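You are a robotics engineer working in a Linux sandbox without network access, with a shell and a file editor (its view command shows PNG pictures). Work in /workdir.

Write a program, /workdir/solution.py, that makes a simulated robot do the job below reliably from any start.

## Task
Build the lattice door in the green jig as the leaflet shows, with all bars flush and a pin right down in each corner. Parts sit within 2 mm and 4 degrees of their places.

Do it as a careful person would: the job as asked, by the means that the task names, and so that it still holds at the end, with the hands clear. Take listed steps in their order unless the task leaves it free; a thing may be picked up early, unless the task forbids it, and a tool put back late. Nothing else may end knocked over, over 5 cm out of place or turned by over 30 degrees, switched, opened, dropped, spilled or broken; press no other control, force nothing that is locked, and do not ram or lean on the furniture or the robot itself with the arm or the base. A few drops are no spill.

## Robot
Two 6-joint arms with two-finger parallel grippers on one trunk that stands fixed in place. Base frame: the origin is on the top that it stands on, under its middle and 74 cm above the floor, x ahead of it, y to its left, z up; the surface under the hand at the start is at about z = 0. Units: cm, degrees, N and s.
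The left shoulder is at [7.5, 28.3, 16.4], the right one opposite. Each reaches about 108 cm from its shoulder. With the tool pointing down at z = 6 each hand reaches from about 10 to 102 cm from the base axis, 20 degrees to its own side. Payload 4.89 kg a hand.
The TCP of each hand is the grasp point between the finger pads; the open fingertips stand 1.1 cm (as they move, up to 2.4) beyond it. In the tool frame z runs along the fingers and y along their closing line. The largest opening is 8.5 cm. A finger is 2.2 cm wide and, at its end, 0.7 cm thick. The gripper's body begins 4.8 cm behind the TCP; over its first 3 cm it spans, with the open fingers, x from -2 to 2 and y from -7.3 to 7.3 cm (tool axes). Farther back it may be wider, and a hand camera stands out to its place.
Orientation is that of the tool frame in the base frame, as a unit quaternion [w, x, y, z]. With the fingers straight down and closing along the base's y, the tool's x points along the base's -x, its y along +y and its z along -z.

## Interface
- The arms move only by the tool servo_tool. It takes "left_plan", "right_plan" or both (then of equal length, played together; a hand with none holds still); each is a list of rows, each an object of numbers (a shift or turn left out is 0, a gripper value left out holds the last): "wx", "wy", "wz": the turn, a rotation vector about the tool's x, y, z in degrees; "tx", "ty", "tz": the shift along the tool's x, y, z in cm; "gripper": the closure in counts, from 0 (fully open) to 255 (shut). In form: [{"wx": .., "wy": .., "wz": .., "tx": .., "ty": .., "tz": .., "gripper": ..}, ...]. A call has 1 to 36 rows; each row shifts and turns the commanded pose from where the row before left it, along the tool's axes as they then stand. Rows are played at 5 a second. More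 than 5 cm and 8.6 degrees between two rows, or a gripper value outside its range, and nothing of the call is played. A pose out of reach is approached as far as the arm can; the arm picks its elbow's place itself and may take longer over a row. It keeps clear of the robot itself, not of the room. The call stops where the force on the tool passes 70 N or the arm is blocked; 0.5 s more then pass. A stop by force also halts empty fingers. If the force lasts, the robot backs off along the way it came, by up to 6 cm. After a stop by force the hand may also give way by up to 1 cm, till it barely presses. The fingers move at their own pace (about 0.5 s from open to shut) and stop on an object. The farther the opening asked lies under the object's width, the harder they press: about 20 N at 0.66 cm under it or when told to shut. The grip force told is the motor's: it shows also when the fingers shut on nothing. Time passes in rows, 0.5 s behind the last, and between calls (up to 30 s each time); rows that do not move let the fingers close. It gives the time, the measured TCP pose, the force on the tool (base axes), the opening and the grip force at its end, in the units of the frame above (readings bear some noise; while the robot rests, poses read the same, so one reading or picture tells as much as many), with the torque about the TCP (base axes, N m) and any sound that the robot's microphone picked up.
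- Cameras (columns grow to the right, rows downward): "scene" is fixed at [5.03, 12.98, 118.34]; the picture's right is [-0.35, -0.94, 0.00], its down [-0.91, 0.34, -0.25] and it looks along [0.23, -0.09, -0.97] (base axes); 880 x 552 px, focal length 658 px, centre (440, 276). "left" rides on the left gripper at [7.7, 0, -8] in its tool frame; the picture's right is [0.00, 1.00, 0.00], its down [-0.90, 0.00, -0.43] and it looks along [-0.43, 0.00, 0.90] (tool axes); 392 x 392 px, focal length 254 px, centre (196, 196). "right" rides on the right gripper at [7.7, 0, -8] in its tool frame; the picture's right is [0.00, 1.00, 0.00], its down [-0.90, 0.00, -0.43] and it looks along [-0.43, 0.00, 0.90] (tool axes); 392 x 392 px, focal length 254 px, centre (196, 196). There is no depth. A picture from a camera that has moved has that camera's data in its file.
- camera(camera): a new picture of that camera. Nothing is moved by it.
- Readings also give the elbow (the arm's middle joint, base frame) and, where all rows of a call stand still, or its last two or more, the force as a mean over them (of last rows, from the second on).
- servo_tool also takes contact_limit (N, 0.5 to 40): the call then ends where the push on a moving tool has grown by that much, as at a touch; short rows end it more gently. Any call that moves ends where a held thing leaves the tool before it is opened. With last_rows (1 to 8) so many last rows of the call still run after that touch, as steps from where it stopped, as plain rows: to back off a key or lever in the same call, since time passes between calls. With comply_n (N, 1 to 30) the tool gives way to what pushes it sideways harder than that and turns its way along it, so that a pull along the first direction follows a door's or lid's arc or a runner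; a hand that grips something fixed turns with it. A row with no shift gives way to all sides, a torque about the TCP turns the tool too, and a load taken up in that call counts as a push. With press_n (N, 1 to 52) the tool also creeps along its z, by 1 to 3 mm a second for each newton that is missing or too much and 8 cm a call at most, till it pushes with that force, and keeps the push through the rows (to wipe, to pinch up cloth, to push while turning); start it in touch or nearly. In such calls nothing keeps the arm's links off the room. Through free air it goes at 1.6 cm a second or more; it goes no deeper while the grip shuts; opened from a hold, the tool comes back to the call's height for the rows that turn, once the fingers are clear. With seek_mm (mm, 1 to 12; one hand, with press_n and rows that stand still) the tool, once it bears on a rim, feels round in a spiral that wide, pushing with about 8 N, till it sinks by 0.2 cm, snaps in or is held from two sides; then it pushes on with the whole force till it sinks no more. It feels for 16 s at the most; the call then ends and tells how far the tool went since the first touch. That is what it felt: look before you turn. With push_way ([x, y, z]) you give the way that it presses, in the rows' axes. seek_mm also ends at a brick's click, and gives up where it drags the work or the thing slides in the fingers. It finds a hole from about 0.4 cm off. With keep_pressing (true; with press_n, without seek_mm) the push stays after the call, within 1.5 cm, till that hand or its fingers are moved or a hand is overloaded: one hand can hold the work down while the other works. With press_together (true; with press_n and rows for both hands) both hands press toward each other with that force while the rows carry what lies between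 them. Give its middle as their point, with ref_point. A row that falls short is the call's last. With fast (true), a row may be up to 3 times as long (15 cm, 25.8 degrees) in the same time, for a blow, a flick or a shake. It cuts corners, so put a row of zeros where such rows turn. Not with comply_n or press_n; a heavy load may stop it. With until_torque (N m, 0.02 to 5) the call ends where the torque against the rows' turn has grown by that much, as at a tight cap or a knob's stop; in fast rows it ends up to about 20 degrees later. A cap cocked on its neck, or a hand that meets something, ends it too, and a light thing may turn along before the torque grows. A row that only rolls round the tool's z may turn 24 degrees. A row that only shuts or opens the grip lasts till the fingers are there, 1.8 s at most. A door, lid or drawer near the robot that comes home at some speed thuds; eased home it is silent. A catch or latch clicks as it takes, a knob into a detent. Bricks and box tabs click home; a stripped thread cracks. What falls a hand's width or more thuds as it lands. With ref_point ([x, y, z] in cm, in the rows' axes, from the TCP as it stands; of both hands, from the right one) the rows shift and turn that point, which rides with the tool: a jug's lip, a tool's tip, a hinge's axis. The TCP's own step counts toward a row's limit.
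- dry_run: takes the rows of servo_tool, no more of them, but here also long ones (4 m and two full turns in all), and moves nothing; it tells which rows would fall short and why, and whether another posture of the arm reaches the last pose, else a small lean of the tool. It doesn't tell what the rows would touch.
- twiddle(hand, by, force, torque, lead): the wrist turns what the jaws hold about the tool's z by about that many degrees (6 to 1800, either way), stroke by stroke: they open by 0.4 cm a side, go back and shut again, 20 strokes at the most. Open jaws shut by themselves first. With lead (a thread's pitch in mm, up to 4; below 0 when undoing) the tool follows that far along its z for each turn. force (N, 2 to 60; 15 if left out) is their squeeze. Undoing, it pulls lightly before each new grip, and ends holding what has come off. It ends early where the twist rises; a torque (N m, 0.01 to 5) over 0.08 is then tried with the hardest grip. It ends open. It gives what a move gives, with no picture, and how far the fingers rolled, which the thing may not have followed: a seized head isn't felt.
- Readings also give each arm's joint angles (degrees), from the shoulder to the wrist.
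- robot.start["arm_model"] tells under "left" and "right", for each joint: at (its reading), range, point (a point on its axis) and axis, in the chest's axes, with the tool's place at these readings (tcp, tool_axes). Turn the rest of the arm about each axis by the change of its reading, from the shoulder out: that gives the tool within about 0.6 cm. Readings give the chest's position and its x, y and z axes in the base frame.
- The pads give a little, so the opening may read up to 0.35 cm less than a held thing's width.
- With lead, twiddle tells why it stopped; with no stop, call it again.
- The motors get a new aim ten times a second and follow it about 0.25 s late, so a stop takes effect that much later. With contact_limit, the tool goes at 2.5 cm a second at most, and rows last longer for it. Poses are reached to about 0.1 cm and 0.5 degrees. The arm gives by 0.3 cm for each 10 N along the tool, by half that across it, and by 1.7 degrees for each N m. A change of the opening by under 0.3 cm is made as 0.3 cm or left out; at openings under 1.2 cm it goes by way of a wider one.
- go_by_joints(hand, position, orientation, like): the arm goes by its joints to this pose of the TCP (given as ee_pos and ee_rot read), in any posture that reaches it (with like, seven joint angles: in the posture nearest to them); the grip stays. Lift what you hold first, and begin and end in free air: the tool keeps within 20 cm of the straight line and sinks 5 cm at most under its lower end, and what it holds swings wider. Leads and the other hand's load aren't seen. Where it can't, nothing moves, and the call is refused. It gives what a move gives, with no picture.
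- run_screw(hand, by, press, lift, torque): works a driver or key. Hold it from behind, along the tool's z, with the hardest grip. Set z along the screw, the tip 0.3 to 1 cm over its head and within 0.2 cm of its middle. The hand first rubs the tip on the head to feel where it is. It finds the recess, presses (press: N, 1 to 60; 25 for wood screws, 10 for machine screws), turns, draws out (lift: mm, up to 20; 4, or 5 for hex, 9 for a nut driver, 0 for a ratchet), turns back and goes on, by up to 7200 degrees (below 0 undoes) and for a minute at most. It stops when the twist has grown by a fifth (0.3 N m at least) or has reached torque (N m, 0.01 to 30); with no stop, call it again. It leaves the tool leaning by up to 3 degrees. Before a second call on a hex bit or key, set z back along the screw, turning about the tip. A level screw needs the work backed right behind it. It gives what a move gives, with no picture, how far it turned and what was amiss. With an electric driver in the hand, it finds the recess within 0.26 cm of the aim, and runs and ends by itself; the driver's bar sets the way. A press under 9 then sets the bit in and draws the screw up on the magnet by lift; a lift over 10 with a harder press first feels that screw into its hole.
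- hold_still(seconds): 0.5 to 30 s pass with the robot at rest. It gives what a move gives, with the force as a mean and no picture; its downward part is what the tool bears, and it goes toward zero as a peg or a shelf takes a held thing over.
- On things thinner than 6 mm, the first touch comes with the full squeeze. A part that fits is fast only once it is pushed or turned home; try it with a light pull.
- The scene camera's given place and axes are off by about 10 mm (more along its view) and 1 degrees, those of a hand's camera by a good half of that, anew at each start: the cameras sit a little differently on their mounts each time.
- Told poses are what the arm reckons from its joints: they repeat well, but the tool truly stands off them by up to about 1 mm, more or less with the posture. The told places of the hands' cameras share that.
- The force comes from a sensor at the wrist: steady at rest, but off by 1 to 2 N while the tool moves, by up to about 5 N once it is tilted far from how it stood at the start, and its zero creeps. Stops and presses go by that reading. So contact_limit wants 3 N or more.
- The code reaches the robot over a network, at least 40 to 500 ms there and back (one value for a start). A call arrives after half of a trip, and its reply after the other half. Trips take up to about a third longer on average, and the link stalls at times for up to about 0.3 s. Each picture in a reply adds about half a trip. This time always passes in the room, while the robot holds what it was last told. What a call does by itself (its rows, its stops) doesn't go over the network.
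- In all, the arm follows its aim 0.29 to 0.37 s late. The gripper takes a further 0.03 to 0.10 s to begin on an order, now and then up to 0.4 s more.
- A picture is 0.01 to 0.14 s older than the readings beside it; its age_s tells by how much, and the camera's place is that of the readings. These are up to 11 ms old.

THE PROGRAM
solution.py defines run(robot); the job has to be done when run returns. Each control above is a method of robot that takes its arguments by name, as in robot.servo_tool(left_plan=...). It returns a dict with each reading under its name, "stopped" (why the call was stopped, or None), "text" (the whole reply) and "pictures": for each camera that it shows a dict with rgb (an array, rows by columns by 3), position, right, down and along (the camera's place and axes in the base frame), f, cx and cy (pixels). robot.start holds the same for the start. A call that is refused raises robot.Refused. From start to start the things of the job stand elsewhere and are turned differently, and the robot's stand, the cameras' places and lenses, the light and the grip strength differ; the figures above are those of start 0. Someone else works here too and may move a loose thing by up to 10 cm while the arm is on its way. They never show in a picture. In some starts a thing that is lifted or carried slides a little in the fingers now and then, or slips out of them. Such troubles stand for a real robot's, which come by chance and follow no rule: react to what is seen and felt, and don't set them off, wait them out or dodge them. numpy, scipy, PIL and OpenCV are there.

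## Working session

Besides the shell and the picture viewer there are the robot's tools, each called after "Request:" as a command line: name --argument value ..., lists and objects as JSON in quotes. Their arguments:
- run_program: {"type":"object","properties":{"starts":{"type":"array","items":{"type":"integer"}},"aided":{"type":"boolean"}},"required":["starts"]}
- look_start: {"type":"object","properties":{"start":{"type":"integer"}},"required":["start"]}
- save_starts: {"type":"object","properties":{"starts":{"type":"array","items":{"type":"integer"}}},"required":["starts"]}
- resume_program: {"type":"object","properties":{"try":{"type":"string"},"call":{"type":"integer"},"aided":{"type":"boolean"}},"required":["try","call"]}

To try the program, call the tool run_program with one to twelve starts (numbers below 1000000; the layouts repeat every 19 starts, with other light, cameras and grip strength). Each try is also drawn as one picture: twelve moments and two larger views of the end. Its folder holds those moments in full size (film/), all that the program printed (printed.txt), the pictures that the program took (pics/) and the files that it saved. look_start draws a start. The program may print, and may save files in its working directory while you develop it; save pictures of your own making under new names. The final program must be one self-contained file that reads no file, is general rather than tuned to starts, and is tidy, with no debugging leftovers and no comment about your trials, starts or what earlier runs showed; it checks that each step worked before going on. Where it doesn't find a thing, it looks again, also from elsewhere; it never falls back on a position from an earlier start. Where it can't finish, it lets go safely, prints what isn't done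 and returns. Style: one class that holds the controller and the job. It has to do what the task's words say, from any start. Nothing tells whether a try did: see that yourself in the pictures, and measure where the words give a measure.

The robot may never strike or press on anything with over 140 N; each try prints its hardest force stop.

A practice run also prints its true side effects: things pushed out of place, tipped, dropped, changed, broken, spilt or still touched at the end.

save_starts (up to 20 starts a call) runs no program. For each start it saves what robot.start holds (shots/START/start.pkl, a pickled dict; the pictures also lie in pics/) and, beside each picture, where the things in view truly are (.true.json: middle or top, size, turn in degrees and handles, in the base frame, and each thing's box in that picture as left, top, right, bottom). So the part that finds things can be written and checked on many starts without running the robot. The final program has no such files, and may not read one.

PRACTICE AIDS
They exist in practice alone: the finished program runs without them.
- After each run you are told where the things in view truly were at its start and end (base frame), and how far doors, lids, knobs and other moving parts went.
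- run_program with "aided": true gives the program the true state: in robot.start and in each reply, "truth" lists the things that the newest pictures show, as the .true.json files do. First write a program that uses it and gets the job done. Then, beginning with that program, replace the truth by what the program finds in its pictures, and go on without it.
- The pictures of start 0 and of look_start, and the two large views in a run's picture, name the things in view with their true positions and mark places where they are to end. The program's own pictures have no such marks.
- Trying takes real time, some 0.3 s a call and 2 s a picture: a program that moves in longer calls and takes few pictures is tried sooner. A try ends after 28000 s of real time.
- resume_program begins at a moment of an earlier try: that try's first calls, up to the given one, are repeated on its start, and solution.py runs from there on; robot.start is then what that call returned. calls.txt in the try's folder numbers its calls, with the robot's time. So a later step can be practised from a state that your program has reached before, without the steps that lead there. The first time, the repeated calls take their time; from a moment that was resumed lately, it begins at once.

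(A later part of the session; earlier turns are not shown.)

```bash
cd /workdir && cat build.sh && ./build.sh final && awk 'length>120' solution.py; grep -n "note" solution.py; wc -l solution.py; sed -n 1,480p solution.py
```

```text
#!/bin/bash
cd /workdir
cat src/a_geometry.py src/b_vision.py src/c_find.py src/d_motion.py src/e_job.py > main.py
if [ "$1" = final ]; then python strip.py; else cat main.py src/z_dev.py ${1:-exp/plain.py} > solution.py; fi
python -m py_compile solution.py
1604 solution.py
"""Builds the lattice door in its jig: stiles, rails, pins, long bars, short bars.

Lengths are in cm and angles in degrees. A pose is a 4 x 4 matrix in the base frame.
All things are found with the hand cameras, which are first calibrated on the jig.
"""
from contextlib import suppress
from itertools import product
from types import SimpleNamespace as Record

import cv2
import numpy as np
from numpy.linalg import inv, norm
from scipy import ndimage
from scipy.spatial import cKDTree
from scipy.spatial.transform import Rotation


# ---------------------------------------------------------------- poses

def rigid(place, rotation):
    pose = np.eye(4)
    pose[:3, :3], pose[:3, 3] = rotation, place
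    return pose


def frame(x=0, y=0, z=0, yaw=0, pitch=0, roll=0):
    turn = Rotation.from_euler('ZYX', [yaw, pitch, roll], degrees=True)
    return rigid((x, y, z), turn.as_matrix())


def pose_of(step):
    """The pose for six numbers: a shift and a rotation vector."""
    return rigid(step[:3], Rotation.from_rotvec(step[3:], degrees=True).as_matrix())


def step_between(start, end):
    """The shift and rotation vector from one pose to another, in the first one's axes."""
    change = inv(start) @ end
    return np.r_[change[:3, 3], Rotation.from_matrix(change[:3, :3]).as_rotvec(degrees=True)]


def placed(pose, points):
    return np.asarray(points) @ pose[:3, :3].T + pose[:3, 3]


def raised(pose, height):
    return frame(z=height) @ pose


def yaw_of(pose):
    return np.degrees(np.arctan2(pose[1, 0], pose[0, 0]))


def wrapped(angle):
    return (angle + 180) % 360 - 180


def unit(vectors):
    return vectors / (norm(vectors, axis=-1, keepdims=True) + 1e-12)


# ---------------------------------------------------------------- shapes

def box(xs, ys, zs):
    return np.sort([xs, ys, zs], axis=1)


def solid(name, colour, blocks, cuts=(), holes=(), spacing=0.25):
    """A shape made of blocks less cuts, with points along its edges and round its holes."""
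    boxes = np.round([*blocks, *cuts], 6)
    grid = [np.unique(boxes[:, axis]) for axis in range(3)]
    filled = np.zeros([len(lines) - 1 for lines in grid], bool)
    for number, bounds in enumerate(boxes):
        inside = tuple(slice(*np.searchsorted(grid[axis], bounds[axis])) for axis in range(3))
        filled[inside] = number < len(blocks)

    edges = []
    for axes in ((0, 1, 2), (1, 2, 0), (2, 0, 1)):
        along, first, second = np.eye(3)[list(axes)]
        a, b, c = (grid[axis] for axis in axes)
        cells = np.pad(filled, 1).transpose(axes)[1:-1]
        for i, j, k in np.ndindex(len(a) - 1, len(b), len(c)):
            around = cells[i, j:j + 2, k:k + 2]
            if around.sum() % 2 == 0:
                continue
            sides = (1 - 2 * np.argwhere(around)[0]) * (around.sum() == 1)
            count = max(1, round((a[i + 1] - a[i]) / spacing))
            for t in a[i] + (np.arange(count) + 0.5) / count * (a[i + 1] - a[i]):
                point = t * along + b[j] * first + c[k] * second
                edges.append((point, along, sides[0] * first, sides[1] * second))
    for centre, angle in product(holes, np.arange(12) * np.pi / 6):
        spoke = np.array([np.cos(angle), np.sin(angle), 0])
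        edges.append((centre + 0.42 * spoke, np.cross((0, 0, 1), spoke), np.zeros(3), np.zeros(3)))

    runs = []
    for j, k in np.ndindex(filled.shape[1:]):
        ends = np.flatnonzero(np.diff(np.pad(filled[:, j, k], 1))).reshape(-1, 2)
        runs += [box(grid[0][pair], grid[1][j:j + 2], grid[2][k:k + 2]) for pair in ends]
    half = np.array([np.abs(lines).max() for lines in grid])
    return Record(name=name, colour=colour, half=half, edges=np.array(edges), boxes=np.array(runs))


def bar(name, colour, size, cuts, holes=()):
    """A bar along x. Its probes are lines on its faces that run into the cuts, with the faces' normals."""
    shape = solid(name, colour, [box(*[(-side / 2, side / 2) for side in size])], cuts, holes)
    probes = []
    for cut, (axis, across), side in product(cuts, ((1, 2), (2, 1)), (0, 1)):
        if abs(cut[axis, side]) > shape.half[axis] - 0.01:
            inner, outer = sorted(cut[0], key=abs)
            for offset in np.arange(cut[across, 0] + 0.2, cut[across, 1] - 0.15, 0.2):
                line = np.zeros((24, 3))
                line[:, 0] = inner + np.sign(outer - inner) * np.linspace(-0.4, 1.65, 24)
                line[:, axis], line[:, across] = cut[axis, side], offset
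                probes.append((line, (2 * side - 1) * np.eye(3)[axis]))
    shape.probes, shape.probe_normals = map(np.array, zip(*probes))
    return shape


def slots(places, ys, zs):
    return [box((x - 0.625, x + 0.625), ys, zs) for x in places]


def inside(points, things):
    """Which points lie in one of the things."""
    within = np.zeros(points.shape[:-1], bool)
    for shape, pose in things:
        local = placed(inv(pose), points)[..., None, :]
        within |= ((local > shape.boxes[..., 0]) & (local < shape.boxes[..., 1])).all(-1).any(-1)
    return within


def spine_of(shape):
    """Points along a part's middle line, as far from its ends as from its sides."""
    axis = np.argmax(shape.half)
    return np.outer(np.linspace(-1, 1, 9) * (shape.half[axis] - shape.half.min()), np.eye(3)[axis])


LONG_BAR_LINES, SHORT_BAR_LINES = (0, -3.8, 3.8), (-4.4, 4.4, -8.4, 8.4)
CORNERS = list(product((-1, 1), repeat=2))

JIG = solid('jig', 'green', [box((-17.2, 17.2), (-12.2, 12.2), (0, 1.2))] + [
    box(np.multiply(xs, u), np.multiply(ys, v), (1.2, top)) for u, v in CORNERS
    for xs, ys, top in (((15.03, 17), (6.4, 12), 2.6), ((11.2, 17), (10.03, 12), 2.6),
                        ((9.8, 11.8), (5.96, 7.36), 1.7))], spacing=0.5)
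HOLDER = solid('pin holder', 'wood', [box((-7.7, 7.7), (-1.8, 1.8), (-0.8, 0.8))])
STILE = bar('stile', 'red', (30, 2.6, 1.8),
            slots(SHORT_BAR_LINES, (-1.3, -0.48), (-0.3, 0.9))
            + [box((12.37 * u, 15 * u), (-1.3, 1.3), (0, 0.9)) for u in (-1, 1)],
            [(13.7, 0, 0), (-13.7, 0, 0)])
RAIL = bar('rail', 'red', (20, 2.6, 1.8),
           slots(LONG_BAR_LINES, (-1.3, -0.48), (-0.3, 0.9))
           + [box((7.37 * u, 10 * u), (-1.3, 1.3), (-0.9, 0)) for u in (-1, 1)],
           [(8.7, 0, 0.9), (-8.7, 0, 0.9)])
LONG_BAR = bar('long bar', 'wood', (26.4, 1.2, 1.2), slots(SHORT_BAR_LINES, (-0.6, 0.6), (0, 0.6)))
SHORT_BAR = bar('short bar', 'wood', (16.4, 1.2, 1.2), slots(LONG_BAR_LINES, (-0.6, 0.6), (-0.6, 0)))
PIN = Record(name='pin', colour='red', half=np.array([0.4, 0.4, 1.6]),
             boxes=np.array([box((-0.3, 0.3), (-0.3, 0.3), (-1.6, 1.6))]),
             rings=np.array([(r * np.cos(a), r * np.sin(a), z * u)
                             for r, z in ((0.4, 1.5), (0.3, 1.6)) for u in (-1, 1)
                             for a in np.arange(32) * np.pi / 16]))

# The leaflet's steps: each part with the pose of its middle in the jig's frame.
STEPS = ([(STILE, frame(0, 8.7, 2.1)), (STILE, frame(0, -8.7, 2.1, yaw=180))]
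         + [(RAIL, frame(13.7 * u, 0, 2.1, yaw=-90 * u)) for u in (-1, 1)]
         + [(PIN, frame(13.7 * u, 8.7 * v, 2.8)) for u, v in CORNERS]
         + [(LONG_BAR, frame(0, y, 2.4)) for y in LONG_BAR_LINES]
         + [(SHORT_BAR, frame(x, 0, 2.4, yaw=90)) for x in SHORT_BAR_LINES])


# ---------------------------------------------------------------- the robot's build

BASES = {'left': np.array([6., 42.]), 'right': np.array([6., -42.])}
SIDES = {'left': 1, 'right': -1}
OTHER = {'left': 'right', 'right': 'left'}
DOWN = frame(pitch=180)
CAMERA_MOUNT = frame(7.7, 0, -8, pitch=-25.48) @ frame(yaw=90)
WIDE_OPEN = 8.53
FINGER_HALF_WIDTH = 1.1


def tip_length(opening):
    """How far the fingertips stand beyond the TCP."""
    return np.interp(opening, (2.2, 3.1, 4.5, 6.5, 8.5), (2.38, 2.32, 2.14, 1.73, 1.06))


def corners_of(bounds):
    return np.array(list(product(*bounds)), float)


def wrist_of(hand, tools):
    """For tool poses, the wrist's distance from the arm's base axis and the arm's heading."""
    offset = tools[..., :2, 3] - 24.2 * tools[..., :2, 2] - BASES[hand]
    radius = norm(offset, axis=-1)
    swing = np.arcsin(np.minimum(13.3 / np.maximum(radius, 1e-6), 1))
    return radius, np.degrees(np.arctan2(offset[..., 1], offset[..., 0]) + SIDES[hand] * swing)


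def shoulder_hull(hand, tool):
    """Points whose hull covers the arm's shoulder."""
    across = frame(*BASES[hand], yaw=wrist_of(hand, tool)[1] - 90 * SIDES[hand])
    ring = np.arange(8) * np.pi / 4
    return placed(across, [(x, 6.5 * np.cos(a), 16.4 + 6.5 * np.sin(a)) for x in (-6, 20) for a in ring])


def gripper_hulls(opening):
    """Sets of points in the tool's frame whose hulls cover what the camera sees of the hand."""
    tip, inner = tip_length(opening), opening / 2
    hulls = [corners_of(((-2, 2.6), (-2.5, 2.5), (-6, -4.8)))]
    for side in (-1, 1):
        end = corners_of(((-1.1, 1.1), (inner, inner + 0.75), (tip,)))
        root = corners_of(((-1.2, 1.2), (inner, inner + 1.1), (tip - 3.7,)))
        knuckle = corners_of(((-2, 2), (inner - 0.3, inner + 3.4), (tip - 5.6, -5.5)))
        hulls += [np.r_[end, root] * (1, side, 1), np.r_[root, knuckle] * (1, side, 1)]
    return hulls


# ---------------------------------------------------------------- pictures

def ramp(values, low, high):
    return np.clip((values - low) / (high - low), 0, 1)


def chroma_of(rgb):
    """The logarithms of red over green and of green over blue."""
    return -np.diff(np.log(rgb + 4), axis=-1)


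def colour_cast(rgb):
    """The chroma of the grey table, which fills most of a picture from high up."""
    chroma = chroma_of(cv2.blur(rgb, (5, 5)))[(rgb.mean(2) > 0.7 * np.median(rgb)) & (rgb.max(2) < 245)]
    cast = np.zeros(2)
    for width in (0.4, 0.25, 0.15, 0.08, 0.05, 0.05):
        near = norm(chroma - cast, axis=1) < width
        if near.any():
            cast = np.median(chroma[near], axis=0)
    return cast


def colour_layers(rgb, cast):
    """The smoothed picture, and maps from 0 to 1 of the colours of the job's things.
    What is burnt out has no hue, but only wood and paper get so bright."""
    smooth = cv2.GaussianBlur(rgb, (0, 0), 0.6)
    red, yellow = np.moveaxis(chroma_of(smooth) - cast, -1, 0).astype(np.float32)
    burnt = ramp(smooth[..., 1], 236, 248)
    lit = ramp(smooth.max(2), 14, 28) * (1 - burnt)
    bright = ramp(smooth.max(2) / np.median(smooth.max(2)), 0.7, 1.1)
    wood = ramp(yellow, 0.06, 0.16) * ramp(yellow - red, 0, 0.05) * ramp(red, -0.12, -0.02) * bright
    return {'rgb': smooth,
            'white': ramp(smooth.min(2), 0, 255) * np.maximum(ramp(-np.hypot(red, yellow), -0.2, -0.12), burnt),
            'green': ramp(-red, 0.1, 0.3) * lit,
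            'red': ramp(red, 0.11, 0.26) * ramp(red - yellow, -0.12, -0.02) * lit,
            'reddish': ramp(red, 0.05, 0.13) * ramp(red - yellow, -0.07, -0.01) * lit,
            'wood': np.minimum(wood + burnt, 1)}


def pixels_of(shot, points):
    """Where points of the base frame show in a picture."""
    local = placed(inv(shot.camera), points)
    return shot.f * local[..., :2] / np.maximum(local[..., 2:], 0.1) + shot.centre


def on_plane(shot, pixels, height):
    """The points at a height that show at these pixels."""
    rays = np.c_[(pixels - shot.centre) / shot.f, np.ones(len(pixels))] @ shot.camera[:3, :3].T
    eye = shot.camera[:3, 3]
    return eye + rays * (height - eye[2]) / np.minimum(rays[:, 2:], -0.05)


def sample(image, pixels):
    order = np.moveaxis(pixels[..., ::-1], -1, 0)
    if image.ndim == 2:
        return ndimage.map_coordinates(image, order, order=1)
    return np.stack([ndimage.map_coordinates(plane, order, order=1) for plane in image.transpose(2, 0, 1)], -1)


def cover(mask, shot, points):
    """Paints the hull of those points that lie before the camera."""
    points = points[placed(inv(shot.camera), points)[:, 2] > 1]
    if len(points):
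        cv2.fillConvexPoly(mask, cv2.convexHull(pixels_of(shot, points).round().astype(np.int32)), 1)


def free_view(shot, margin):
    """A map that is 1 where the robot does not cover the picture."""
    covered = np.zeros(shot.layers['rgb'].shape[:2], np.uint8)
    for hull in gripper_hulls(shot.opening):
        cover(covered, shot, placed(shot.tool, hull))
    cover(covered, shot, shoulder_hull(shot.hand, shot.tool))
    covered[[0, -1]] = covered[:, [0, -1]] = 1
    return (cv2.distanceTransform(1 - covered, cv2.DIST_L2, 3) > margin).astype(np.float32)


def covered_by(shot, things, lowest=0):
    """A map that is 1 where these things show, as far as they lie above a height."""
    covered = np.zeros(shot.free.shape, np.uint8)
    for shape, pose in things:
        for bounds in shape.boxes:
            corners = placed(pose, corners_of(bounds))
            if corners[:, 2].max() > lowest:
                cover(covered, shot, np.maximum(corners, (-np.inf, -np.inf, lowest)))
    return covered


def singled_out(shots, shape, known):
    """Copies of the shots in which the shape's colour is left only to loose things. Their map
    'clear' is 0 where a known thing of that colour shows. Pins are darker than the frame's top
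    and the table, and so thin that from afar only a tinge of their colour is left."""
    copies, square = [], np.ones((3, 3))
    alike = [(kind, pose) for kind, pose in known if kind.colour == shape.colour]
    for shot in shots:
        colour, covered = shot.layers[shape.colour], covered_by(shot, alike)
        if shape.colour == 'wood':
            covered |= covered_by(shot, [thing for thing in known if thing[0] is JIG], 1.5)
        covered = cv2.dilate(covered, square, iterations=2 if shape is PIN else 1)
        if shape is PIN:
            tops = cv2.erode(covered_by(shot, [thing for thing in alike if thing[0] is not PIN], 2.9), square)
            tops &= 1 - cv2.dilate(covered_by(shot, [thing for thing in alike if thing[0] is PIN], 2.9), square)
            red = shot.layers['rgb'][..., 0]
            dark = ramp(-red / (cv2.morphologyEx(red, cv2.MORPH_CLOSE, np.ones((21, 21))) + 1), -0.85, -0.7)
            colour = np.where(tops, colour * dark, np.maximum(colour, shot.layers['reddish'] * dark))
            covered &= 1 - tops
        clear = shot.free * (1 - covered)
        layers = {**shot.layers, shape.colour: np.float32(colour * (1 - covered))}
        copies.append(Record(**{**vars(shot), 'layers': layers, 'clear': clear}))
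    return copies


def hidden(points, eye, shape, pose):
    """Which points have the shape between them and the eye."""
    points, eye = placed(inv(pose), points), placed(inv(pose), eye)
    rays = unit(eye - points)
    rays[np.abs(rays) < 1e-9] = 1e-9
    cuts = (shape.boxes[None] - points[:, None, :, None]) / rays[:, None, :, None]
    enter, leave = cuts.min(3).max(2), cuts.max(3).min(2)
    return (leave - np.maximum(enter, 0) > 0.01).any(1)


# ---------------------------------------------------------------- fitting shapes to pictures

def pin_outline(shot, pose):
    """Points on a pin's outline, with the outline's direction there."""
    pixels = pixels_of(shot, placed(pose, PIN.rings))
    hull = cv2.convexHull(pixels.astype(np.float32), returnPoints=False)[:, 0]
    starts, ends = PIN.rings[hull], PIN.rings[np.roll(hull, -1)]
    counts = np.maximum(1, norm(ends - starts, axis=1) // 0.1).astype(int)
    points = [a + (b - a) * (k + 0.5) / n for a, b, n in zip(starts, ends, counts) for k in range(n)]
    return np.array(points), np.repeat(unit(ends - starts), counts, axis=0)


def visible_edges(shot, shape, pose, outline_only, others):
    """The shape's edge points in view, the edges' directions, and their pixels and normals in the picture."""
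    eye = shot.camera[:3, 3]
    if shape is PIN:
        points, ways = pin_outline(shot, pose)
    else:
        points, ways, first, second = shape.edges.transpose(1, 0, 2)
        sight = placed(inv(pose), eye) - points
        keep = (sight * first).sum(1) * (sight * second).sum(1) < 0 if outline_only else slice(None)
        points, ways = points[keep], ways[keep]
        others = [(shape, pose), *others]
    pixels = pixels_of(shot, placed(pose, points))
    keep = sample(shot.free, pixels) > 0.5
    for other in others:
        keep[keep] = ~hidden(placed(pose, points[keep]), eye, *other)
    points, ways, pixels = points[keep], ways[keep], pixels[keep]
    along = unit(pixels_of(shot, placed(pose, points + 0.01 * ways)) - pixels)
    normals = along[:, ::-1] * (1, -1)
    if outline_only or shape is PIN:
        return points, ways, pixels, normals
    i, j = cKDTree(pixels).query_pairs(4.2, output_type='ndarray').T
    across = np.abs(((pixels[i] - pixels[j]) * normals[i]).sum(1))
    blurred = (across > 0.3) & (across < 3) & (np.abs((along[i] * along[j]).sum(1)) > 0.9)
    keep = ~np.isin(np.arange(len(points)), np.r_[i[blurred], j[blurred]])
    return points[keep], ways[keep], pixels[keep], normals[keep]


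def nearest_edges(image, pixels, normals, reach):
    """For each pixel, the offset along its normal to the likeliest edge, and that edge's contrast."""
    offsets = np.arange(-reach - 1.5, reach + 1.6, 0.5)
    if not len(pixels):
        return np.zeros(0), np.zeros(0)
    lines = pixels[:, None] + offsets[:, None] * normals[:, None]
    along = (normals[:, ::-1] * (1, -1))[:, None]
    profiles = np.mean([cv2.remap(image, (lines + k * along).astype(np.float32), None, cv2.INTER_LANCZOS4,
                                  borderMode=cv2.BORDER_REPLICATE) for k in (-1, 0, 1)], axis=0)
    slopes = norm(np.atleast_3d(profiles[:, 4:] - profiles[:, :-4]), axis=2)
    before, here, after = slopes[:, :-2], slopes[:, 1:-1], slopes[:, 2:]
    peaks = here * ((here >= before) & (here > after))
    best = np.arange(len(pixels)), np.argmax(peaks * np.exp(-(offsets[3:-3] / reach) ** 2), axis=1)
    bend = np.minimum(before[best] - 2 * here[best] + after[best], -1e-6)
    return offsets[3:-3][best[1]] + np.clip(0.25 * (before[best] - after[best]) / bend, -0.5, 0.5), peaks[best]


def edge_errors(shot, shape, pose, layer, reach, others):
    """How far the picture's edges lie off the shape's (px), their weights, and how the shape's
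    edges move with a step of the shape and with a step of the camera."""
    points, _, pixels, normals = visible_edges(shot, shape, pose, layer != 'rgb', others)
    offsets, contrast = nearest_edges(shot.layers[layer], pixels, normals, reach)
    weights = ramp(contrast, 6, 40) if layer == 'rgb' else ramp(contrast, 0.15, 0.5)
    view = inv(shot.camera) @ pose
    seen = placed(view, points)
    slope = np.c_[normals, -(normals * seen[:, :2]).sum(1) / seen[:, 2]] * shot.f / seen[:, 2:]
    own = slope @ view[:3, :3]
    by_shape = np.c_[own, np.radians(np.cross(points, own))]
    by_camera = -np.c_[slope, np.radians(np.cross(seen, slope))]
    return offsets, weights, np.c_[by_shape, by_camera]


def fit(shots, shape, guess, spread, stages, others=(), mount_spread=None):
    """The pose near the guess that lays the shape's edges on those of the pictures.

    The spread tells how far each of the pose's six numbers may be off, in the shape's axes. A stage
    is a layer and a reach in pixels. With mount_spread the shots' cameras are corrected, too.
    """
    pose = guess
    stiffness = 1 / np.r_[spread, mount_spread or ()] ** 2
    for layer, reach in stages:
        parts = [edge_errors(shot, shape, pose, layer, reach, others) for shot in shots]
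        offsets, weights, slopes = (np.concatenate(part) for part in zip(*parts))
        slopes = slopes[:, :len(stiffness)]
        so_far = np.r_[step_between(guess, pose), step_between(shots[0].tool @ CAMERA_MOUNT, shots[0].camera)]
        change = np.zeros(len(stiffness))
        for scale in np.geomspace(reach, max(reach / 4, 0.4), 6):
            trust = weights / (1 + ((offsets - slopes @ change) / scale) ** 2) ** 2
            change = np.linalg.solve(slopes.T * trust @ slopes + np.diag(stiffness),
                                     slopes.T * trust @ offsets - stiffness * so_far[:len(stiffness)])
        pose = pose @ pose_of(change[:6])
        for shot in shots if mount_spread else ():
            shot.camera = shot.camera @ pose_of(change[6:])
    return pose


def agreement(shots, shape, pose, others=()):
    """For the shape's edge points in view, from 0 to 1, whether the pictures show an edge there:
    those of its lengthwise edges, and those of the crosswise edges in each half."""
    found, groups, axis = [], [], np.argmax(shape.half)
    for shot in shots:
        points, ways, pixels, normals = visible_edges(shot, shape, pose, False, others)
        offsets, contrast = nearest_edges(shot.layers['rgb'], pixels, normals, 1.5)
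        found += list(ramp(contrast, 5, 12) * ramp(-np.abs(offsets), -1.2, -0.6))
        groups += list((np.abs(ways[:, axis]) < 0.7) * (1 + (points[:, axis] > 0)))
    return [np.array(found)[np.array(groups) == group] for group in range(3)]


def share_seen(shots, shape, pose, others=()):
    """The share of the shape's edges in view that the pictures bear out."""
    found = np.concatenate(agreement(shots, shape, pose, others))
    return found.sum() / max(len(found), 40)


def score_of(shots, shape, pose, others=(), unseen=0.5):
    """That share, but for a bar no more than the share in the worst group of edges."""
    groups = [] if shape is PIN else agreement(shots, shape, pose, others)
    shares = [group.mean() if len(group) > 2 else unseen for group in groups]
    return min([share_seen(shots, shape, pose, others), *shares])


def cuts_seen(shot, shape, pose, others):
    """How much a picture speaks for a bar's notches and laps being where the pose has them."""
    eye, lines = shot.camera[:3, 3], placed(pose, shape.probes)
    pixels = pixels_of(shot, lines)
    facing = (unit(eye - lines[:, 12]) * (shape.probe_normals @ pose[:3, :3].T)).sum(1)
    keep = (facing > 0.3) & (sample(shot.free, pixels).min(1) > 0.5)
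    for other in others:
        keep[keep] = ~hidden(lines[keep, 0], eye, *other)
    colours = sample(shot.layers['rgb'], pixels[keep])
    steps = norm(colours[:, 3:] - colours[:, :-3], axis=2).max(1) / (colours[:, :3].mean((1, 2)) + 20)
    return 0.2 * facing[keep] ** 3 @ (ramp(steps, 0.15, 0.45) - 0.5)


def merit_of(shots, shape, pose, others=()):
    """What speaks for a bar's pose: its cuts, and the share of its lengthwise edges that are seen."""
    lengthwise = agreement(shots, shape, pose, others)[0]
    return sum(cuts_seen(shot, shape, pose, others) for shot in shots) + 3 * lengthwise.sum() / max(len(lengthwise), 20)


def coarse_to_fine(shape, reach):
    """Stages for a fit that begins up to so many pixels off."""
    coarse = [(shape.colour, r) for r in (24, 24, 12, 12, 6, 6, 4) if r <= reach]
    return coarse + [('rgb', r) for r in (3, 2, 1.5, 1.5)]
```

```bash
cd /workdir && sed -n 481,960p solution.py
```

```text
# ---------------------------------------------------------------- finding things

CELL = 0.2


def ground_grid(middle, radius, height, yaw=0):
    steps = np.arange(-radius, radius + CELL / 2, CELL)
    cells = np.stack(np.broadcast_arrays(steps[:, None], steps[None], 0.), -1)
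    return placed(frame(middle[0], middle[1], height, yaw), cells)


def top_view(shots, colour, cells):
    """For each cell, from -1 to 1, whether the pictures show the colour there; 0 if none shows it."""
    total, weight = np.zeros(cells.shape[:2]), np.full(cells.shape[:2], 1e-9)
    for shot in shots:
        pixels = pixels_of(shot, cells).astype(np.float32)
        steepness = unit(shot.camera[:3, 3] - cells)[..., 2]
        share = cv2.remap(shot.clear, pixels, None, cv2.INTER_NEAREST) * steepness ** 6
        total += share * (2 * cv2.remap(shot.layers[colour], pixels, None, cv2.INTER_LINEAR) - 1)
        weight += share
    return (total / weight).astype(np.float32)


def find_jig(shots):
    """The rough pose of the green plate, or None."""
    cells = ground_grid((35, 0), 55, 1.2)
    green = cv2.morphologyEx(np.uint8(top_view(shots, 'green', cells) > 0), cv2.MORPH_OPEN, np.ones((7, 7)))
    labels, count = ndimage.label(green)
    for label in range(1, count + 1):
        (x, y), sides, angle = cv2.minAreaRect(cells[labels == label][:, :2].astype(np.float32))
        if np.abs(np.sort(sides)[::-1] - 2 * JIG.half[:2]).max() < 2.5:
            return frame(x, y, yaw=(angle + 90 * (sides[1] > sides[0])) % 180)
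    return None


def find_leaflet(shots, jig):
    """The frame in the middle of the white leaflet's lower edge, beyond the jig; or None."""
    best, leaflet = 0.25, None
    for yaw in range(-16, 17, 2):
        cells = placed(frame(jig[0, 3], jig[1, 3], yaw=yaw), np.stack(np.broadcast_arrays(
            np.arange(13, 36, 0.5)[:, None], np.arange(-45, 45, 1.), 0.), -1))
        votes, seen = np.zeros((2, len(cells) - 3, cells.shape[1]))
        for shot in shots:
            pixels = pixels_of(shot, cells)
            white, free = sample(shot.layers['white'], pixels), sample(shot.free, pixels)
            counted = free[3:] * free[:-3] * (white[:-3] > 0.15)
            votes += counted * (2 * ramp(white[3:] / (white[:-3] + 0.01), 1.05, 1.2) - 1)
            seen += counted
        score = ndimage.uniform_filter(votes / np.maximum(seen, 1), (3, 42), mode='constant')
        row, column = np.unravel_index(score.argmax(), score.shape)
        if score.max() > best:
            best, leaflet = score.max(), frame(*cells[row + 1, column, :2], yaw=yaw)
    return leaflet


def find_bars(shots, shape, middle, radius, level=0):
    """Rough poses of bars of this shape that lie at a level round a place, with scores, the likeliest first."""
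    cells = ground_grid(middle, radius + shape.half[0], level + 2 * shape.half[2])
    view = top_view(shots, shape.colour, cells)
    size, centre = len(view), (len(view) - 1) / 2
    length, width = (2 * np.round(shape.half[:2] / CELL - 0.51).astype(int) + 1).tolist()
    best, best_yaw = np.full(view.shape, -1, np.float32), np.zeros(view.shape)
    for yaw in np.arange(-90, 90, 2):
        turn = cv2.getRotationMatrix2D((centre, centre), -float(yaw), 1)
        turned = cv2.warpAffine(view, turn, (size, size))
        strips, stubs = (cv2.blur(np.maximum(turned, 0), sides) for sides in ((3, length), (width, 11)))
        beside = sum(np.roll(strips, u * (width // 2 + 3), 1) for u in (-1, 1))
        beyond = sum(np.roll(stubs, u * (length // 2 + 12), 0) for u in (-1, 1))
        score = cv2.blur(turned, (width, length)) - 0.4 * beside - 0.15 * beyond
        score = cv2.warpAffine(score, turn, (size, size), flags=cv2.WARP_INVERSE_MAP | cv2.INTER_LINEAR)
        best_yaw[score > best] = yaw
        best = np.maximum(best, score)
    found = []
    while best.max() > 0.15 and len(found) < 10:
        at = np.unravel_index(best.argmax(), best.shape)
        pose = frame(*cells[at][:2], level + shape.half[2], best_yaw[at])
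        found.append((best[at], pose))
        along, across, _ = np.abs(np.moveaxis(placed(inv(pose), cells), -1, 0))
        alike = np.abs(wrapped(2 * (best_yaw - best_yaw[at]))) < 30
        best[alike & (along < 2 * shape.half[0] - 3) & (across < shape.half[1] + 0.5 + along / 12)] = -1
        best[np.hypot(along, across) < 1] = -1
    return found


def find_holders(shots, known):
    """The wooden blocks that pins stand in, with their poses."""
    shots = singled_out(shots, HOLDER, known)
    return [(HOLDER, fit(shots, HOLDER, rough, (1, 1, 0.003, 0.03, 0.03, 2), coarse_to_fine(HOLDER, 6)))
            for score, rough in find_bars(shots, HOLDER, (35, 0), 68) if score > 0.65]


def find_pins(shots, middle, radius):
    """Rough poses of pins round a place, with scores, the likeliest first."""
    spots = []
    for shot in shots:
        labels, _ = ndimage.label(cv2.blur(shot.layers['red'] * shot.clear, (3, 3)) > 0.55)
        for pixels in ndimage.value_indices(labels, ignore_value=0).values():
            place = on_plane(shot, np.mean(pixels, axis=1)[None, ::-1], 2)[0]
            area = len(pixels[0]) * (placed(inv(shot.camera), place)[2] / shot.f) ** 2
            if 0.12 < area < 6 and len(pixels[0]) > 5 and norm(place[:2] - middle) < radius:
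                spots.append(place)
    found = []
    for spot in spots:
        cells = ground_grid(spot, 1.6, 0)
        scores = cv2.blur(np.dstack([top_view(shots, 'red', cells + (0, 0, z)) for z in (0.4, 1.6, 2.6, 3.5)]), (3, 3))
        row, column, _ = np.unravel_index(scores.argmax(), scores.shape)
        found.append(((scores.max() + 1) / 2, frame(*cells[row, column, :2], PIN.half[2])))
    distinct = []
    for score, pose in sorted(found, key=lambda pair: -pair[0]):
        if all(norm(pose[:2, 3] - other[:2, 3]) > 2 for _, other in distinct):
            distinct.append((score, pose))
    return distinct


def find_parts(shots, shape, middle, radius):
    return find_pins(shots, middle, radius) if shape is PIN else find_bars(shots, shape, middle, radius)


def mismatch(shape, first, second):
    """How much two poses of a part differ as seen from above, as a length."""
    turn = 0 if shape is PIN else abs(wrapped(2 * (yaw_of(first) - yaw_of(second)))) / 2
    return norm(first[:2, 3] - second[:2, 3]) + turn / 4


def rolled(spread, roll):
    """A spread as it reads in the axes of a bar that is rolled by a multiple of 90 degrees."""
    return np.take(spread, (0, 2, 1, 3, 5, 4)) if roll % 180 else spread


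def fit_any_face(shots, shape, guess, spread, reach, others=(), level=None):
    """The pose of a bar near a guess, on whichever face and end for end."""
    poses = []
    for roll, turn in product((0, 90, 180, 270), (0, 180)):
        start = guess @ frame(yaw=turn, roll=roll)
        if level is not None:
            start[2, 3] = level + shape.half[1 if roll % 180 else 2]
        poses.append(fit(shots, shape, start, rolled(spread, roll), coarse_to_fine(shape, reach), others))
    return max(poses, key=lambda pose: merit_of(shots, shape, pose, others))


def fit_any_shift(shots, shape, guess, spread, reach, known, level=None):
    """The same for a guess that may be off lengthwise by about a notch's width."""
    poses = [fit_any_face(shots, shape, guess @ frame(x=x), spread, reach, known, level) for x in (-0.45, 0, 0.45)]
    return max(poses, key=lambda pose: merit_of(shots, shape, pose, known) + 2 * score_of(shots, shape, pose, known))


def resting_bar(shots, shape, rough, known, level=0):
    """The pose of a bar that lies flat at a level near a rough pose."""
    guess = frame(*rough[:3, 3], yaw_of(rough))
    return fit_any_shift(shots, shape, guess, (1, 1, 0.003, 0.03, 0.03, 2), 6, known, level)


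def held_bar(shot, shape, guess):
    """The pose of a bar in the fingers, where it may have slid down or tipped about their closing line.
    One that has hardly tipped cannot have slid lengthwise."""
    roll = 90 * (abs(guess[:3, 2] @ shot.tool[:3, 1]) > 0.7)
    pads = shot.tool @ frame(z=tip_length(0) - 0.5)
    starts = [raised(pads @ frame(pitch=pitch) @ inv(pads) @ guess, -drop)
              for drop, pitch in product((0, 0.7), range(-28, 29, 4))]
    slid = max((fit([shot], shape, start, rolled((0.1, 0.1, 0.4, 0.1, 3, 0.5), roll), coarse_to_fine(shape, 12))
                for start in starts), key=lambda pose: share_seen([shot], shape, pose))
    if slid[:3, 0] @ guess[:3, 0] > np.cos(np.radians(6)):
        start = slid @ frame(x=(inv(slid) @ pads - inv(guess) @ pads)[0, 3])
        slid = fit([shot], shape, start, rolled((0.005, 0.1, 0.4, 0.1, 3, 0.5), roll), coarse_to_fine(shape, 6))
    firm = fit([shot], shape, guess, rolled((0.03, 0.1, 0.01, 0.1, 0.05, 0.5), roll), coarse_to_fine(shape, 6))
    return slid if share_seen([shot], shape, slid) > share_seen([shot], shape, firm) + 0.12 else firm


def propped_bar(shots, shape, rough, known):
    """The pose of a bar that lies on other things, from views of different sides."""
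    ends = pixels_of(shots[0], placed(rough, np.outer((-1, 1), (shape.half[0], 0, 0)) + (0, 0, shape.half[2])))
    levels = [on_plane(shots[0], ends, height) for height in np.arange(0.6, 7, 0.3)]
    pairs = np.array([(first[0], second[1]) for first, second in product(levels, repeat=2)])
    lines = np.linspace(pairs[:, 0], pairs[:, 1], 40, axis=1)
    shown = np.mean([top_view([shot], shape.colour, lines) for shot in shots[1:]], axis=(0, 2))
    start, end = pairs[shown >= shown.max() - 0.03].mean(0)
    x, y, z = way = unit(end - start)
    middles = (start + end) / 2 + np.arange(-4, 4, 0.1)[:, None] * way
    lines = middles[:, None] + np.arange(-shape.half[0], shape.half[0], 0.1)[:, None] * way
    shown = top_view(shots, shape.colour, lines).mean(1)
    middle = middles[shown >= shown.max() - 0.005].mean(0)
    guess = frame(*middle, np.degrees(np.arctan2(y, x)), -np.degrees(np.arcsin(z)))
    return fit_any_shift(shots, shape, guess, (1, 0.5, 0.5, 10, 3, 3), 12, known)


def pin_pose(middle, axis):
    """A pin's pose with its z along the axis, pointing up, and its y level."""
    x, y, z = unit(axis) * np.copysign(1, axis[2])
    return frame(*middle, np.degrees(np.arctan2(y, x)), np.degrees(np.arccos(min(z, 1))))


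def resting_pin(shots, rough, known):
    """The pose of a pin near a rough pose, from views of different sides; or None."""
    steps = np.arange(-3, 3.01, 0.12)
    voxels = np.stack(np.meshgrid(steps, steps, steps[4:] + 2.6, indexing='ij'), -1) + (*rough[:2, 3], 0)
    red = np.min([sample(shot.layers['red'] * shot.clear, pixels_of(shot, voxels)) for shot in shots], axis=0) > 0.4
    red[red] = ~inside(voxels[red], known)
    labels, _ = ndimage.label(red)
    clouds = [voxels[labels == label] for label in np.flatnonzero(np.bincount(labels.ravel()) > 150) if label]
    scored = []
    for cloud in sorted(clouds, key=len)[-3:]:
        middle = cloud.mean(0)
        axis = np.linalg.svd(cloud - middle, full_matrices=False)[2][0]
        level = min((0.4, 1.6, 3, 3.4), key=lambda height: abs(height - middle[2]))
        guesses = [(0.12, frame(*middle[:2], z), (0.5, 0.5, 0.02, 0.1, 0.1, 0.01)) for z in (1.6, 2, 2.8)]
        guesses += [(0.08, pin_pose((*middle[:2], level), axis * (1, 1, 0.001)), (0.02, 0.5, 0.5, 15, 0.1, 0.01)),
                    (0, pin_pose(middle, axis), (0.5, 0.5, 0.5, 15, 15, 0.01))]
        for bonus, guess, spread in guesses:
            pose = fit(shots, PIN, guess, spread, coarse_to_fine(PIN, 6), known)
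            pose = pin_pose(pose[:3, 3], pose[:3, 2])
            away = norm(pose[:2, 3] - rough[:2, 3])
            scored.append((score_of(shots, PIN, pose, known) + bonus - away / 20, pose))
    return max(scored, key=lambda pair: pair[0])[1] if scored else None


# ---------------------------------------------------------------- planning moves

def unwound(hand, tool):
    """A tool pose as its place, its yaw as the wrist's joint has to reach it, and its lean."""
    *_, z, w = Rotation.from_matrix((tool @ DOWN)[:3, :3]).as_quat()
    heading = wrist_of(hand, tool)[1]
    yaw = heading + wrapped(np.degrees(2 * np.arctan2(z, w)) - heading)
    lean = step_between(frame(yaw=yaw), tool @ DOWN)[3:5]
    return np.r_[tool[:3, 3], yaw, lean]


def wound(states):
    """The tool poses for rows of such six numbers."""
    turns = (Rotation.from_euler('z', states[:, 3:4], degrees=True)
             * Rotation.from_rotvec(np.c_[states[:, 4:], np.zeros(len(states))], degrees=True))
    tools = np.tile(np.eye(4), (len(states), 1, 1))
    tools[:, :3, :3], tools[:, :3, 3] = turns.as_matrix(), states[:, :3]
    return tools @ DOWN


def path_through(states, stride=4.0, turn=8.0):
    """Tool poses, one for each row, from the first state on through the others."""
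    dense = []
    for start, end in zip(states, states[1:]):
        change = end - start
        count = int(np.ceil(max(norm(change[:3]) / stride, norm(change[3:]) / turn, 1e-3)))
        dense += list(np.linspace(start, end, count + 1)[1:])
    return wound(np.array(dense))


def rows_for(start, tools):
    steps = [step_between(a, b) for a, b in zip([start, *tools], tools)]
    return [dict(zip(('tx', 'ty', 'tz', 'wx', 'wy', 'wz'), step.tolist())) for step in steps]


def hand_balls(opening, camera=2.3):
    """Balls (x, y, z, radius) in the tool's frame that stand for the hand; the first four are the fingertips."""
    side, tip = opening / 2, tip_length(opening)
    pairs = [(0.9, side + 0.3, tip - 0.2, 0.2), (-0.9, side + 0.3, tip - 0.2, 0.2), (0, side + 1.2, -3, 1.7),
             (0, max(side + 1.3, 3.8), -6.5, 2.3), (8, 1, -9.5, camera)]
    trunk = [(0, 0, z, radius) for z, radius in ((-11, 5.2), (-15, 4.3), (-19, 4.3), (-24, 4.3))]
    return np.array([(x, u * y, z, radius) for x, y, z, radius in pairs for u in (-1, 1)] + trunk)


def balls_of(opening, load):
    """Balls in the tool's frame that stand for the hand and what it holds."""
    if load is None:
        return hand_balls(opening)
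    middles = placed(load.held, spine_of(load.shape))
    return np.r_[hand_balls(opening), np.c_[middles, np.full(len(middles), load.shape.half.min())]]


def gap_to_rod(points, start, end, radius):
    start, way = np.asarray(start), np.subtract(end, start)
    share = np.clip(((points - start) * way).sum(-1) / (way * way).sum(-1), 0, 1)
    return norm(points - start - share[..., None] * way, axis=-1) - radius


def gap_to_stand(points):
    """Distances from points to the arms' bases and the camera mast."""
    rods = [((*base, 0), (*base, 17), 7) for base in BASES.values()]
    rods += [((0, 0, 0), (0, 0, 8), 4.5), ((-11, 0, 12), (5.5, 0, 12), 3), ((0, -2.7, 11), (-16, -2.7, 78), 2)]
    return np.min([gap_to_rod(points, *rod) for rod in rods], axis=0)


def slack(hand, tools, opening):
    """For each tool pose, how far the arm is from folding up, stretching out or being held off the robot."""
    radius, heading = wrist_of(hand, tools)
    ahead = np.c_[np.cos(np.radians(heading)), np.sin(np.radians(heading))]
    tcp, fingers = tools[:, :3, 3], tools[:, :3, 2]
    wrist = tcp - 24.2 * fingers
    link = 10 * unit(np.c_[-fingers[:, 2], (fingers[:, :2] * ahead).sum(1)])
    forearm = np.c_[np.sqrt(np.maximum(radius ** 2 - 13.3 ** 2, 0)), wrist[:, 2]] - link
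    span = norm(forearm - (0, 16.4), axis=1)

    balls = hand_balls(opening, camera=0.9)
    points = carried(tools, balls)
    shoulder = np.c_[BASES[hand] + 13.3 * SIDES[hand] * ahead[:, ::-1] * (1, -1), np.full(len(tools), 16.4)]
    body = np.min([norm(points - shoulder[:, None], axis=2) - 8.8]
                  + [gap_to_rod(points, (*base, 0), (*base, 15.6), 9.4) for base in BASES.values()], axis=0)
    axis, mirror = np.linspace(tcp, wrist, 5), np.array([1, -SIDES[hand], 1])
    parked = [gap_to_rod(axis, mirror * (7.2, 28, 16), mirror * (7.2, 28, 58), 14).min(0),
              gap_to_rod(axis, mirror * (51, 33, 58), mirror * (51, 33, 82), 12).min(0)]
    return np.min([span - 15.15, 81 - span, forearm[:, 1] - 9, (body - balls[:, 3]).min(1), *parked], axis=0)


def gap_to_leaflet(leaflet, points):
    """Distances from points to the leaning leaflet, whose frame lies in the middle of its lower edge."""
    back, side, up = np.moveaxis(placed(inv(leaflet), points), -1, 0)
    return np.max([0.5 * up - 0.866 * back, np.abs(side) - 21, up - 26.5], axis=0)


def carried(tools, points):
    """Points of the tool's frame in the base frame, a row for each tool pose."""
    return np.einsum('nij,mj->nmi', tools[:, :3, :3], points[:, :3]) + tools[:, None, :3, 3]


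def lowest(tools, balls):
    return (carried(tools, balls)[..., 2] - balls[:, 3]).min(1)


def room(hand, tools, opening, load, leaflet):
    """For each tool pose, how much room is left round the hand and its load, and within the arm's reach."""
    balls = balls_of(opening, load)
    points = carried(tools, balls)
    gaps = np.minimum(gap_to_stand(points), gap_to_leaflet(leaflet, points)) - balls[:, 3]
    return np.minimum(gaps.min(1), slack(hand, tools, opening))


def route(hand, start, goal, caution, room_at):
    """The tool poses of the way from start to goal that is best in time and, with some caution, in room."""
    first, last = unwound(hand, start), unwound(hand, goal)
    ways = [[first, last]]
    for x, y, shares in product(range(16, 57, 8), range(-72, 73, 8), ((0, 0), (0, 1), (0.5, 0.5), (1, 1))):
        ways.append([first, *(np.r_[x, y, (first + share * (last - first))[2:]] for share in shares), last])

    def duration(way):
        changes = np.diff(way, axis=0)
        return np.hypot(norm(changes[:, :3], axis=1) / 4, norm(changes[:, 3:], axis=1) / 8).sum()

    ends = room_at(np.array([start, goal])).min()
    best_cost, best_way = np.inf, None
    for way in sorted(ways, key=duration):
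        if duration(way) > best_cost:
            break
        rooms = room_at(path_through(way, 2, 5))
        cost = (duration(way) + 100 * max(min(1.5, ends - 0.2) - rooms.min(), 0)
                + caution * (np.maximum(5 - rooms, 0) ** 2).sum())
        if cost < best_cost:
            best_cost, best_way = cost, way
    return path_through(best_way)


def view_pose(target, distance, yaw, pitch):
    """The tool pose from which the camera has the target in the middle of its picture."""
    return frame(*target, yaw, pitch) @ DOWN @ rigid(-placed(CAMERA_MOUNT, (0, 0, distance)), np.eye(3))


def twist_of(hand, tools):
    """How far the wrist's last joint is turned."""
    upright = tools @ DOWN
    yaws = np.arctan2(upright[..., 1, 0] - upright[..., 0, 1], upright[..., 0, 0] + upright[..., 1, 1])
    return wrapped(np.degrees(yaws) - wrist_of(hand, tools)[1])


def awkwardness(hand, tools, opening, leaflet):
    """For each tool pose, a cost that grows as room gets tight, the wrist nears its stop or the hand lies flat."""
    tight = np.maximum(2 - room(hand, tools, opening, None, leaflet), 0)
    tight += np.maximum(3.7 - lowest(tools, hand_balls(opening)[4:]), 0)
    twist = np.abs(twist_of(hand, tools))
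    return tight + tight ** 2 + twist / 150 + np.maximum(twist - 165, 0) * 5 + 100 * (tools[:, 2, 2] > -0.55)


# ---------------------------------------------------------------- grasps

def pinch(x, height, yaw, pitch):
    """The tool's pose in a part's frame, with the fingertips at x toward the camera and at a height."""
    return frame(yaw=yaw) @ frame(-x, 0, height, pitch=pitch) @ DOWN @ frame(z=-tip_length(0))


def corner_drop(pitch):
    return FINGER_HALF_WIDTH * abs(np.sin(np.radians(pitch)))


def bar_grasps(shape):
    """Ways to hold a bar by any face, each with its cost.
    Unless the face is its top, room is left for a second hand."""
    steps = np.r_[0, 1.9, 4, 5.9, np.arange(8, shape.half[0], 2)]
    for roll, x, pitch, yaw in product((0, 90, 180, 270), np.unique([steps, -steps]),
                                       (0, 10, -10, 24, -24, 36, -36), (0, 180)):
        height = 0.2 - shape.half[1 if roll % 180 else 2] + corner_drop(pitch)
        cost = abs(abs(x) - 4 * (roll != 0)) / 2 + abs(pitch) / 10 + 3 * (roll == 180)
        yield cost, frame(roll=roll) @ pinch(x, height, yaw, pitch)


def pin_grasps():
    """Ways to hold a pin by either end, or across its middle or end to end as it lies, each with its cost."""
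    choices = [(0, 0.45, pitch) for pitch in (0, 12, 24, 36, 48)]
    choices += [(0, height, 48) for height in (0.8, 0.1, -0.1, -0.3)]
    choices += [(0, 0.8, 36), (0.25, 0.3, 36), (0.5, 0.3, 48)]
    for (x, height, pitch), u, yaw, end in product(choices, (1, -1), range(0, 360, 15), (0, 180)):
        if pitch or u == 1:
            cost = pitch / 10 + 2 * x + max(4 * (0.45 - height), 10 * (height - 0.45))
            yield cost, frame(roll=end) @ pinch(-u * x, height, yaw, u * pitch)
    choices = [(0, 0)] + [(0.8 * u, pitch * u) for pitch in (0, 16, 28, 42) for u in (1, -1)]
    for (x, pitch), yaw in product(choices, (0, 90, 180, 270)):
        yield abs(x) + abs(pitch) / 6, frame(pitch=-90) @ pinch(x, corner_drop(pitch) - 0.27, yaw, pitch)


def width_in(shape, grasp):
    """How wide a part is between the fingers."""
    return 2 * shape.half[np.argmax(np.abs(grasp[:3, 1]))]


def can_seat(shape, grasp):
    """Whether a part held like this can go into its place. A short bar's fingers go between the long bars."""
    if shape is PIN:
        return abs(grasp[2, 2]) > 0.5
    along = abs(placed(grasp, (0, 0, tip_length(0)))[0])
    if shape is SHORT_BAR:
        return grasp[2, 2] < -0.98 and min(abs(along - 1.9), abs(along - 5.9)) < 0.35
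    return grasp[2, 2] < -0.7 and along < min(shape.half[0] - 5.3, 8.5)


def by_its_top(grasp):
    """Whether a bar is held from the face that has to be up."""
    return grasp[2, 2] < -abs(grasp[1, 2])


def grasps_of(shape):
    """All ways to hold a part, as the tool's poses in its frame, with their costs and widths."""
    costs, grasps = map(np.array, zip(*(pin_grasps() if shape is PIN else bar_grasps(shape))))
    costs = costs + [0 if can_seat(shape, grasp) else 10 for grasp in grasps]
    return grasps, costs, np.array([width_in(shape, grasp) for grasp in grasps])


def equal_places(shape, place):
    """The poses of a part that fill its place equally well."""
    count = 24 if shape is PIN else 2 if shape.colour == 'wood' else 1
    ends = (0, 180) if shape is PIN else (0,)
    return np.array([place @ frame(yaw=360 * k / count, roll=end) for k in range(count) for end in ends])


def finger_points(opening):
    """Points in the tool's frame that fill the ends of the open fingers."""
    heights = np.linspace(0, 3, 13)
    return np.array([(x, side * (opening / 2 + share * thickness), tip_length(opening) - height)
                     for height, thickness in zip(heights, np.interp(heights, (1, 1.7, 3), (0.85, 1.4, 2.1)))
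                     for x, side, share in product(np.linspace(-1.2, 1.2, 5), (-1, 1), (0.05, 0.5, 1))])


def obstruction(tools, opening, shots, known):
    """For each tool pose, a cost that grows as the open fingers meet the table, known things or seen ones."""
    fingers = carried(tools, finger_points(opening))
    blocked = inside(fingers, known)
    surely = blocked.any(1)
    for colour, top in (('red', 1.8), ('wood', 1.2), ('red', 3), ('wood', 2)):
        spots = fingers * (1, 1, 0) + (0, 0, top)
        shown = np.min([top_view([shot], colour, spots) for shot in shots], axis=0) > 0
        blocked |= shown & (fingers[..., 2] < top + 0.1) & (top < 2 or len(shots) > 1)
    return 18 * surely + 120 * blocked.mean(1) + 100 * np.maximum(0.05 - fingers[..., 2].min(1), 0)


def rise_for(pose):
    """How far a part has to come straight up, since it may sit in something."""
    return 2 * (pose[2, 3] > 1.8)


def likeness(tools, tool):
    """For each tool pose, from 0 to 1, how nearly the fingers stand as they do at another, either way round."""
    gaps = [norm(tools[:, :3] - (tool @ frame(yaw=turn))[:3], axis=(1, 2)) for turn in (0, 180)]
    return 1 / (1 + np.min(gaps, axis=0) ** 2)


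def meeting_pose(giver, own, other):
    """The pose in which a bar is passed on: pointing ahead, each hand's grasp leaning to its own side."""
    first, second = (unit(-grasp[:3, 2] * (0, 1, 1)) for grasp in (own, other))
    up, left = unit(first + second), SIDES[giver] * unit(first - second)
    return rigid((33, 0, 9), [np.cross(left, up), left, up])


def wiggle(radius, swing, rounds):
    """Offsets that feel round a place in growing circles while swinging about the vertical."""
```

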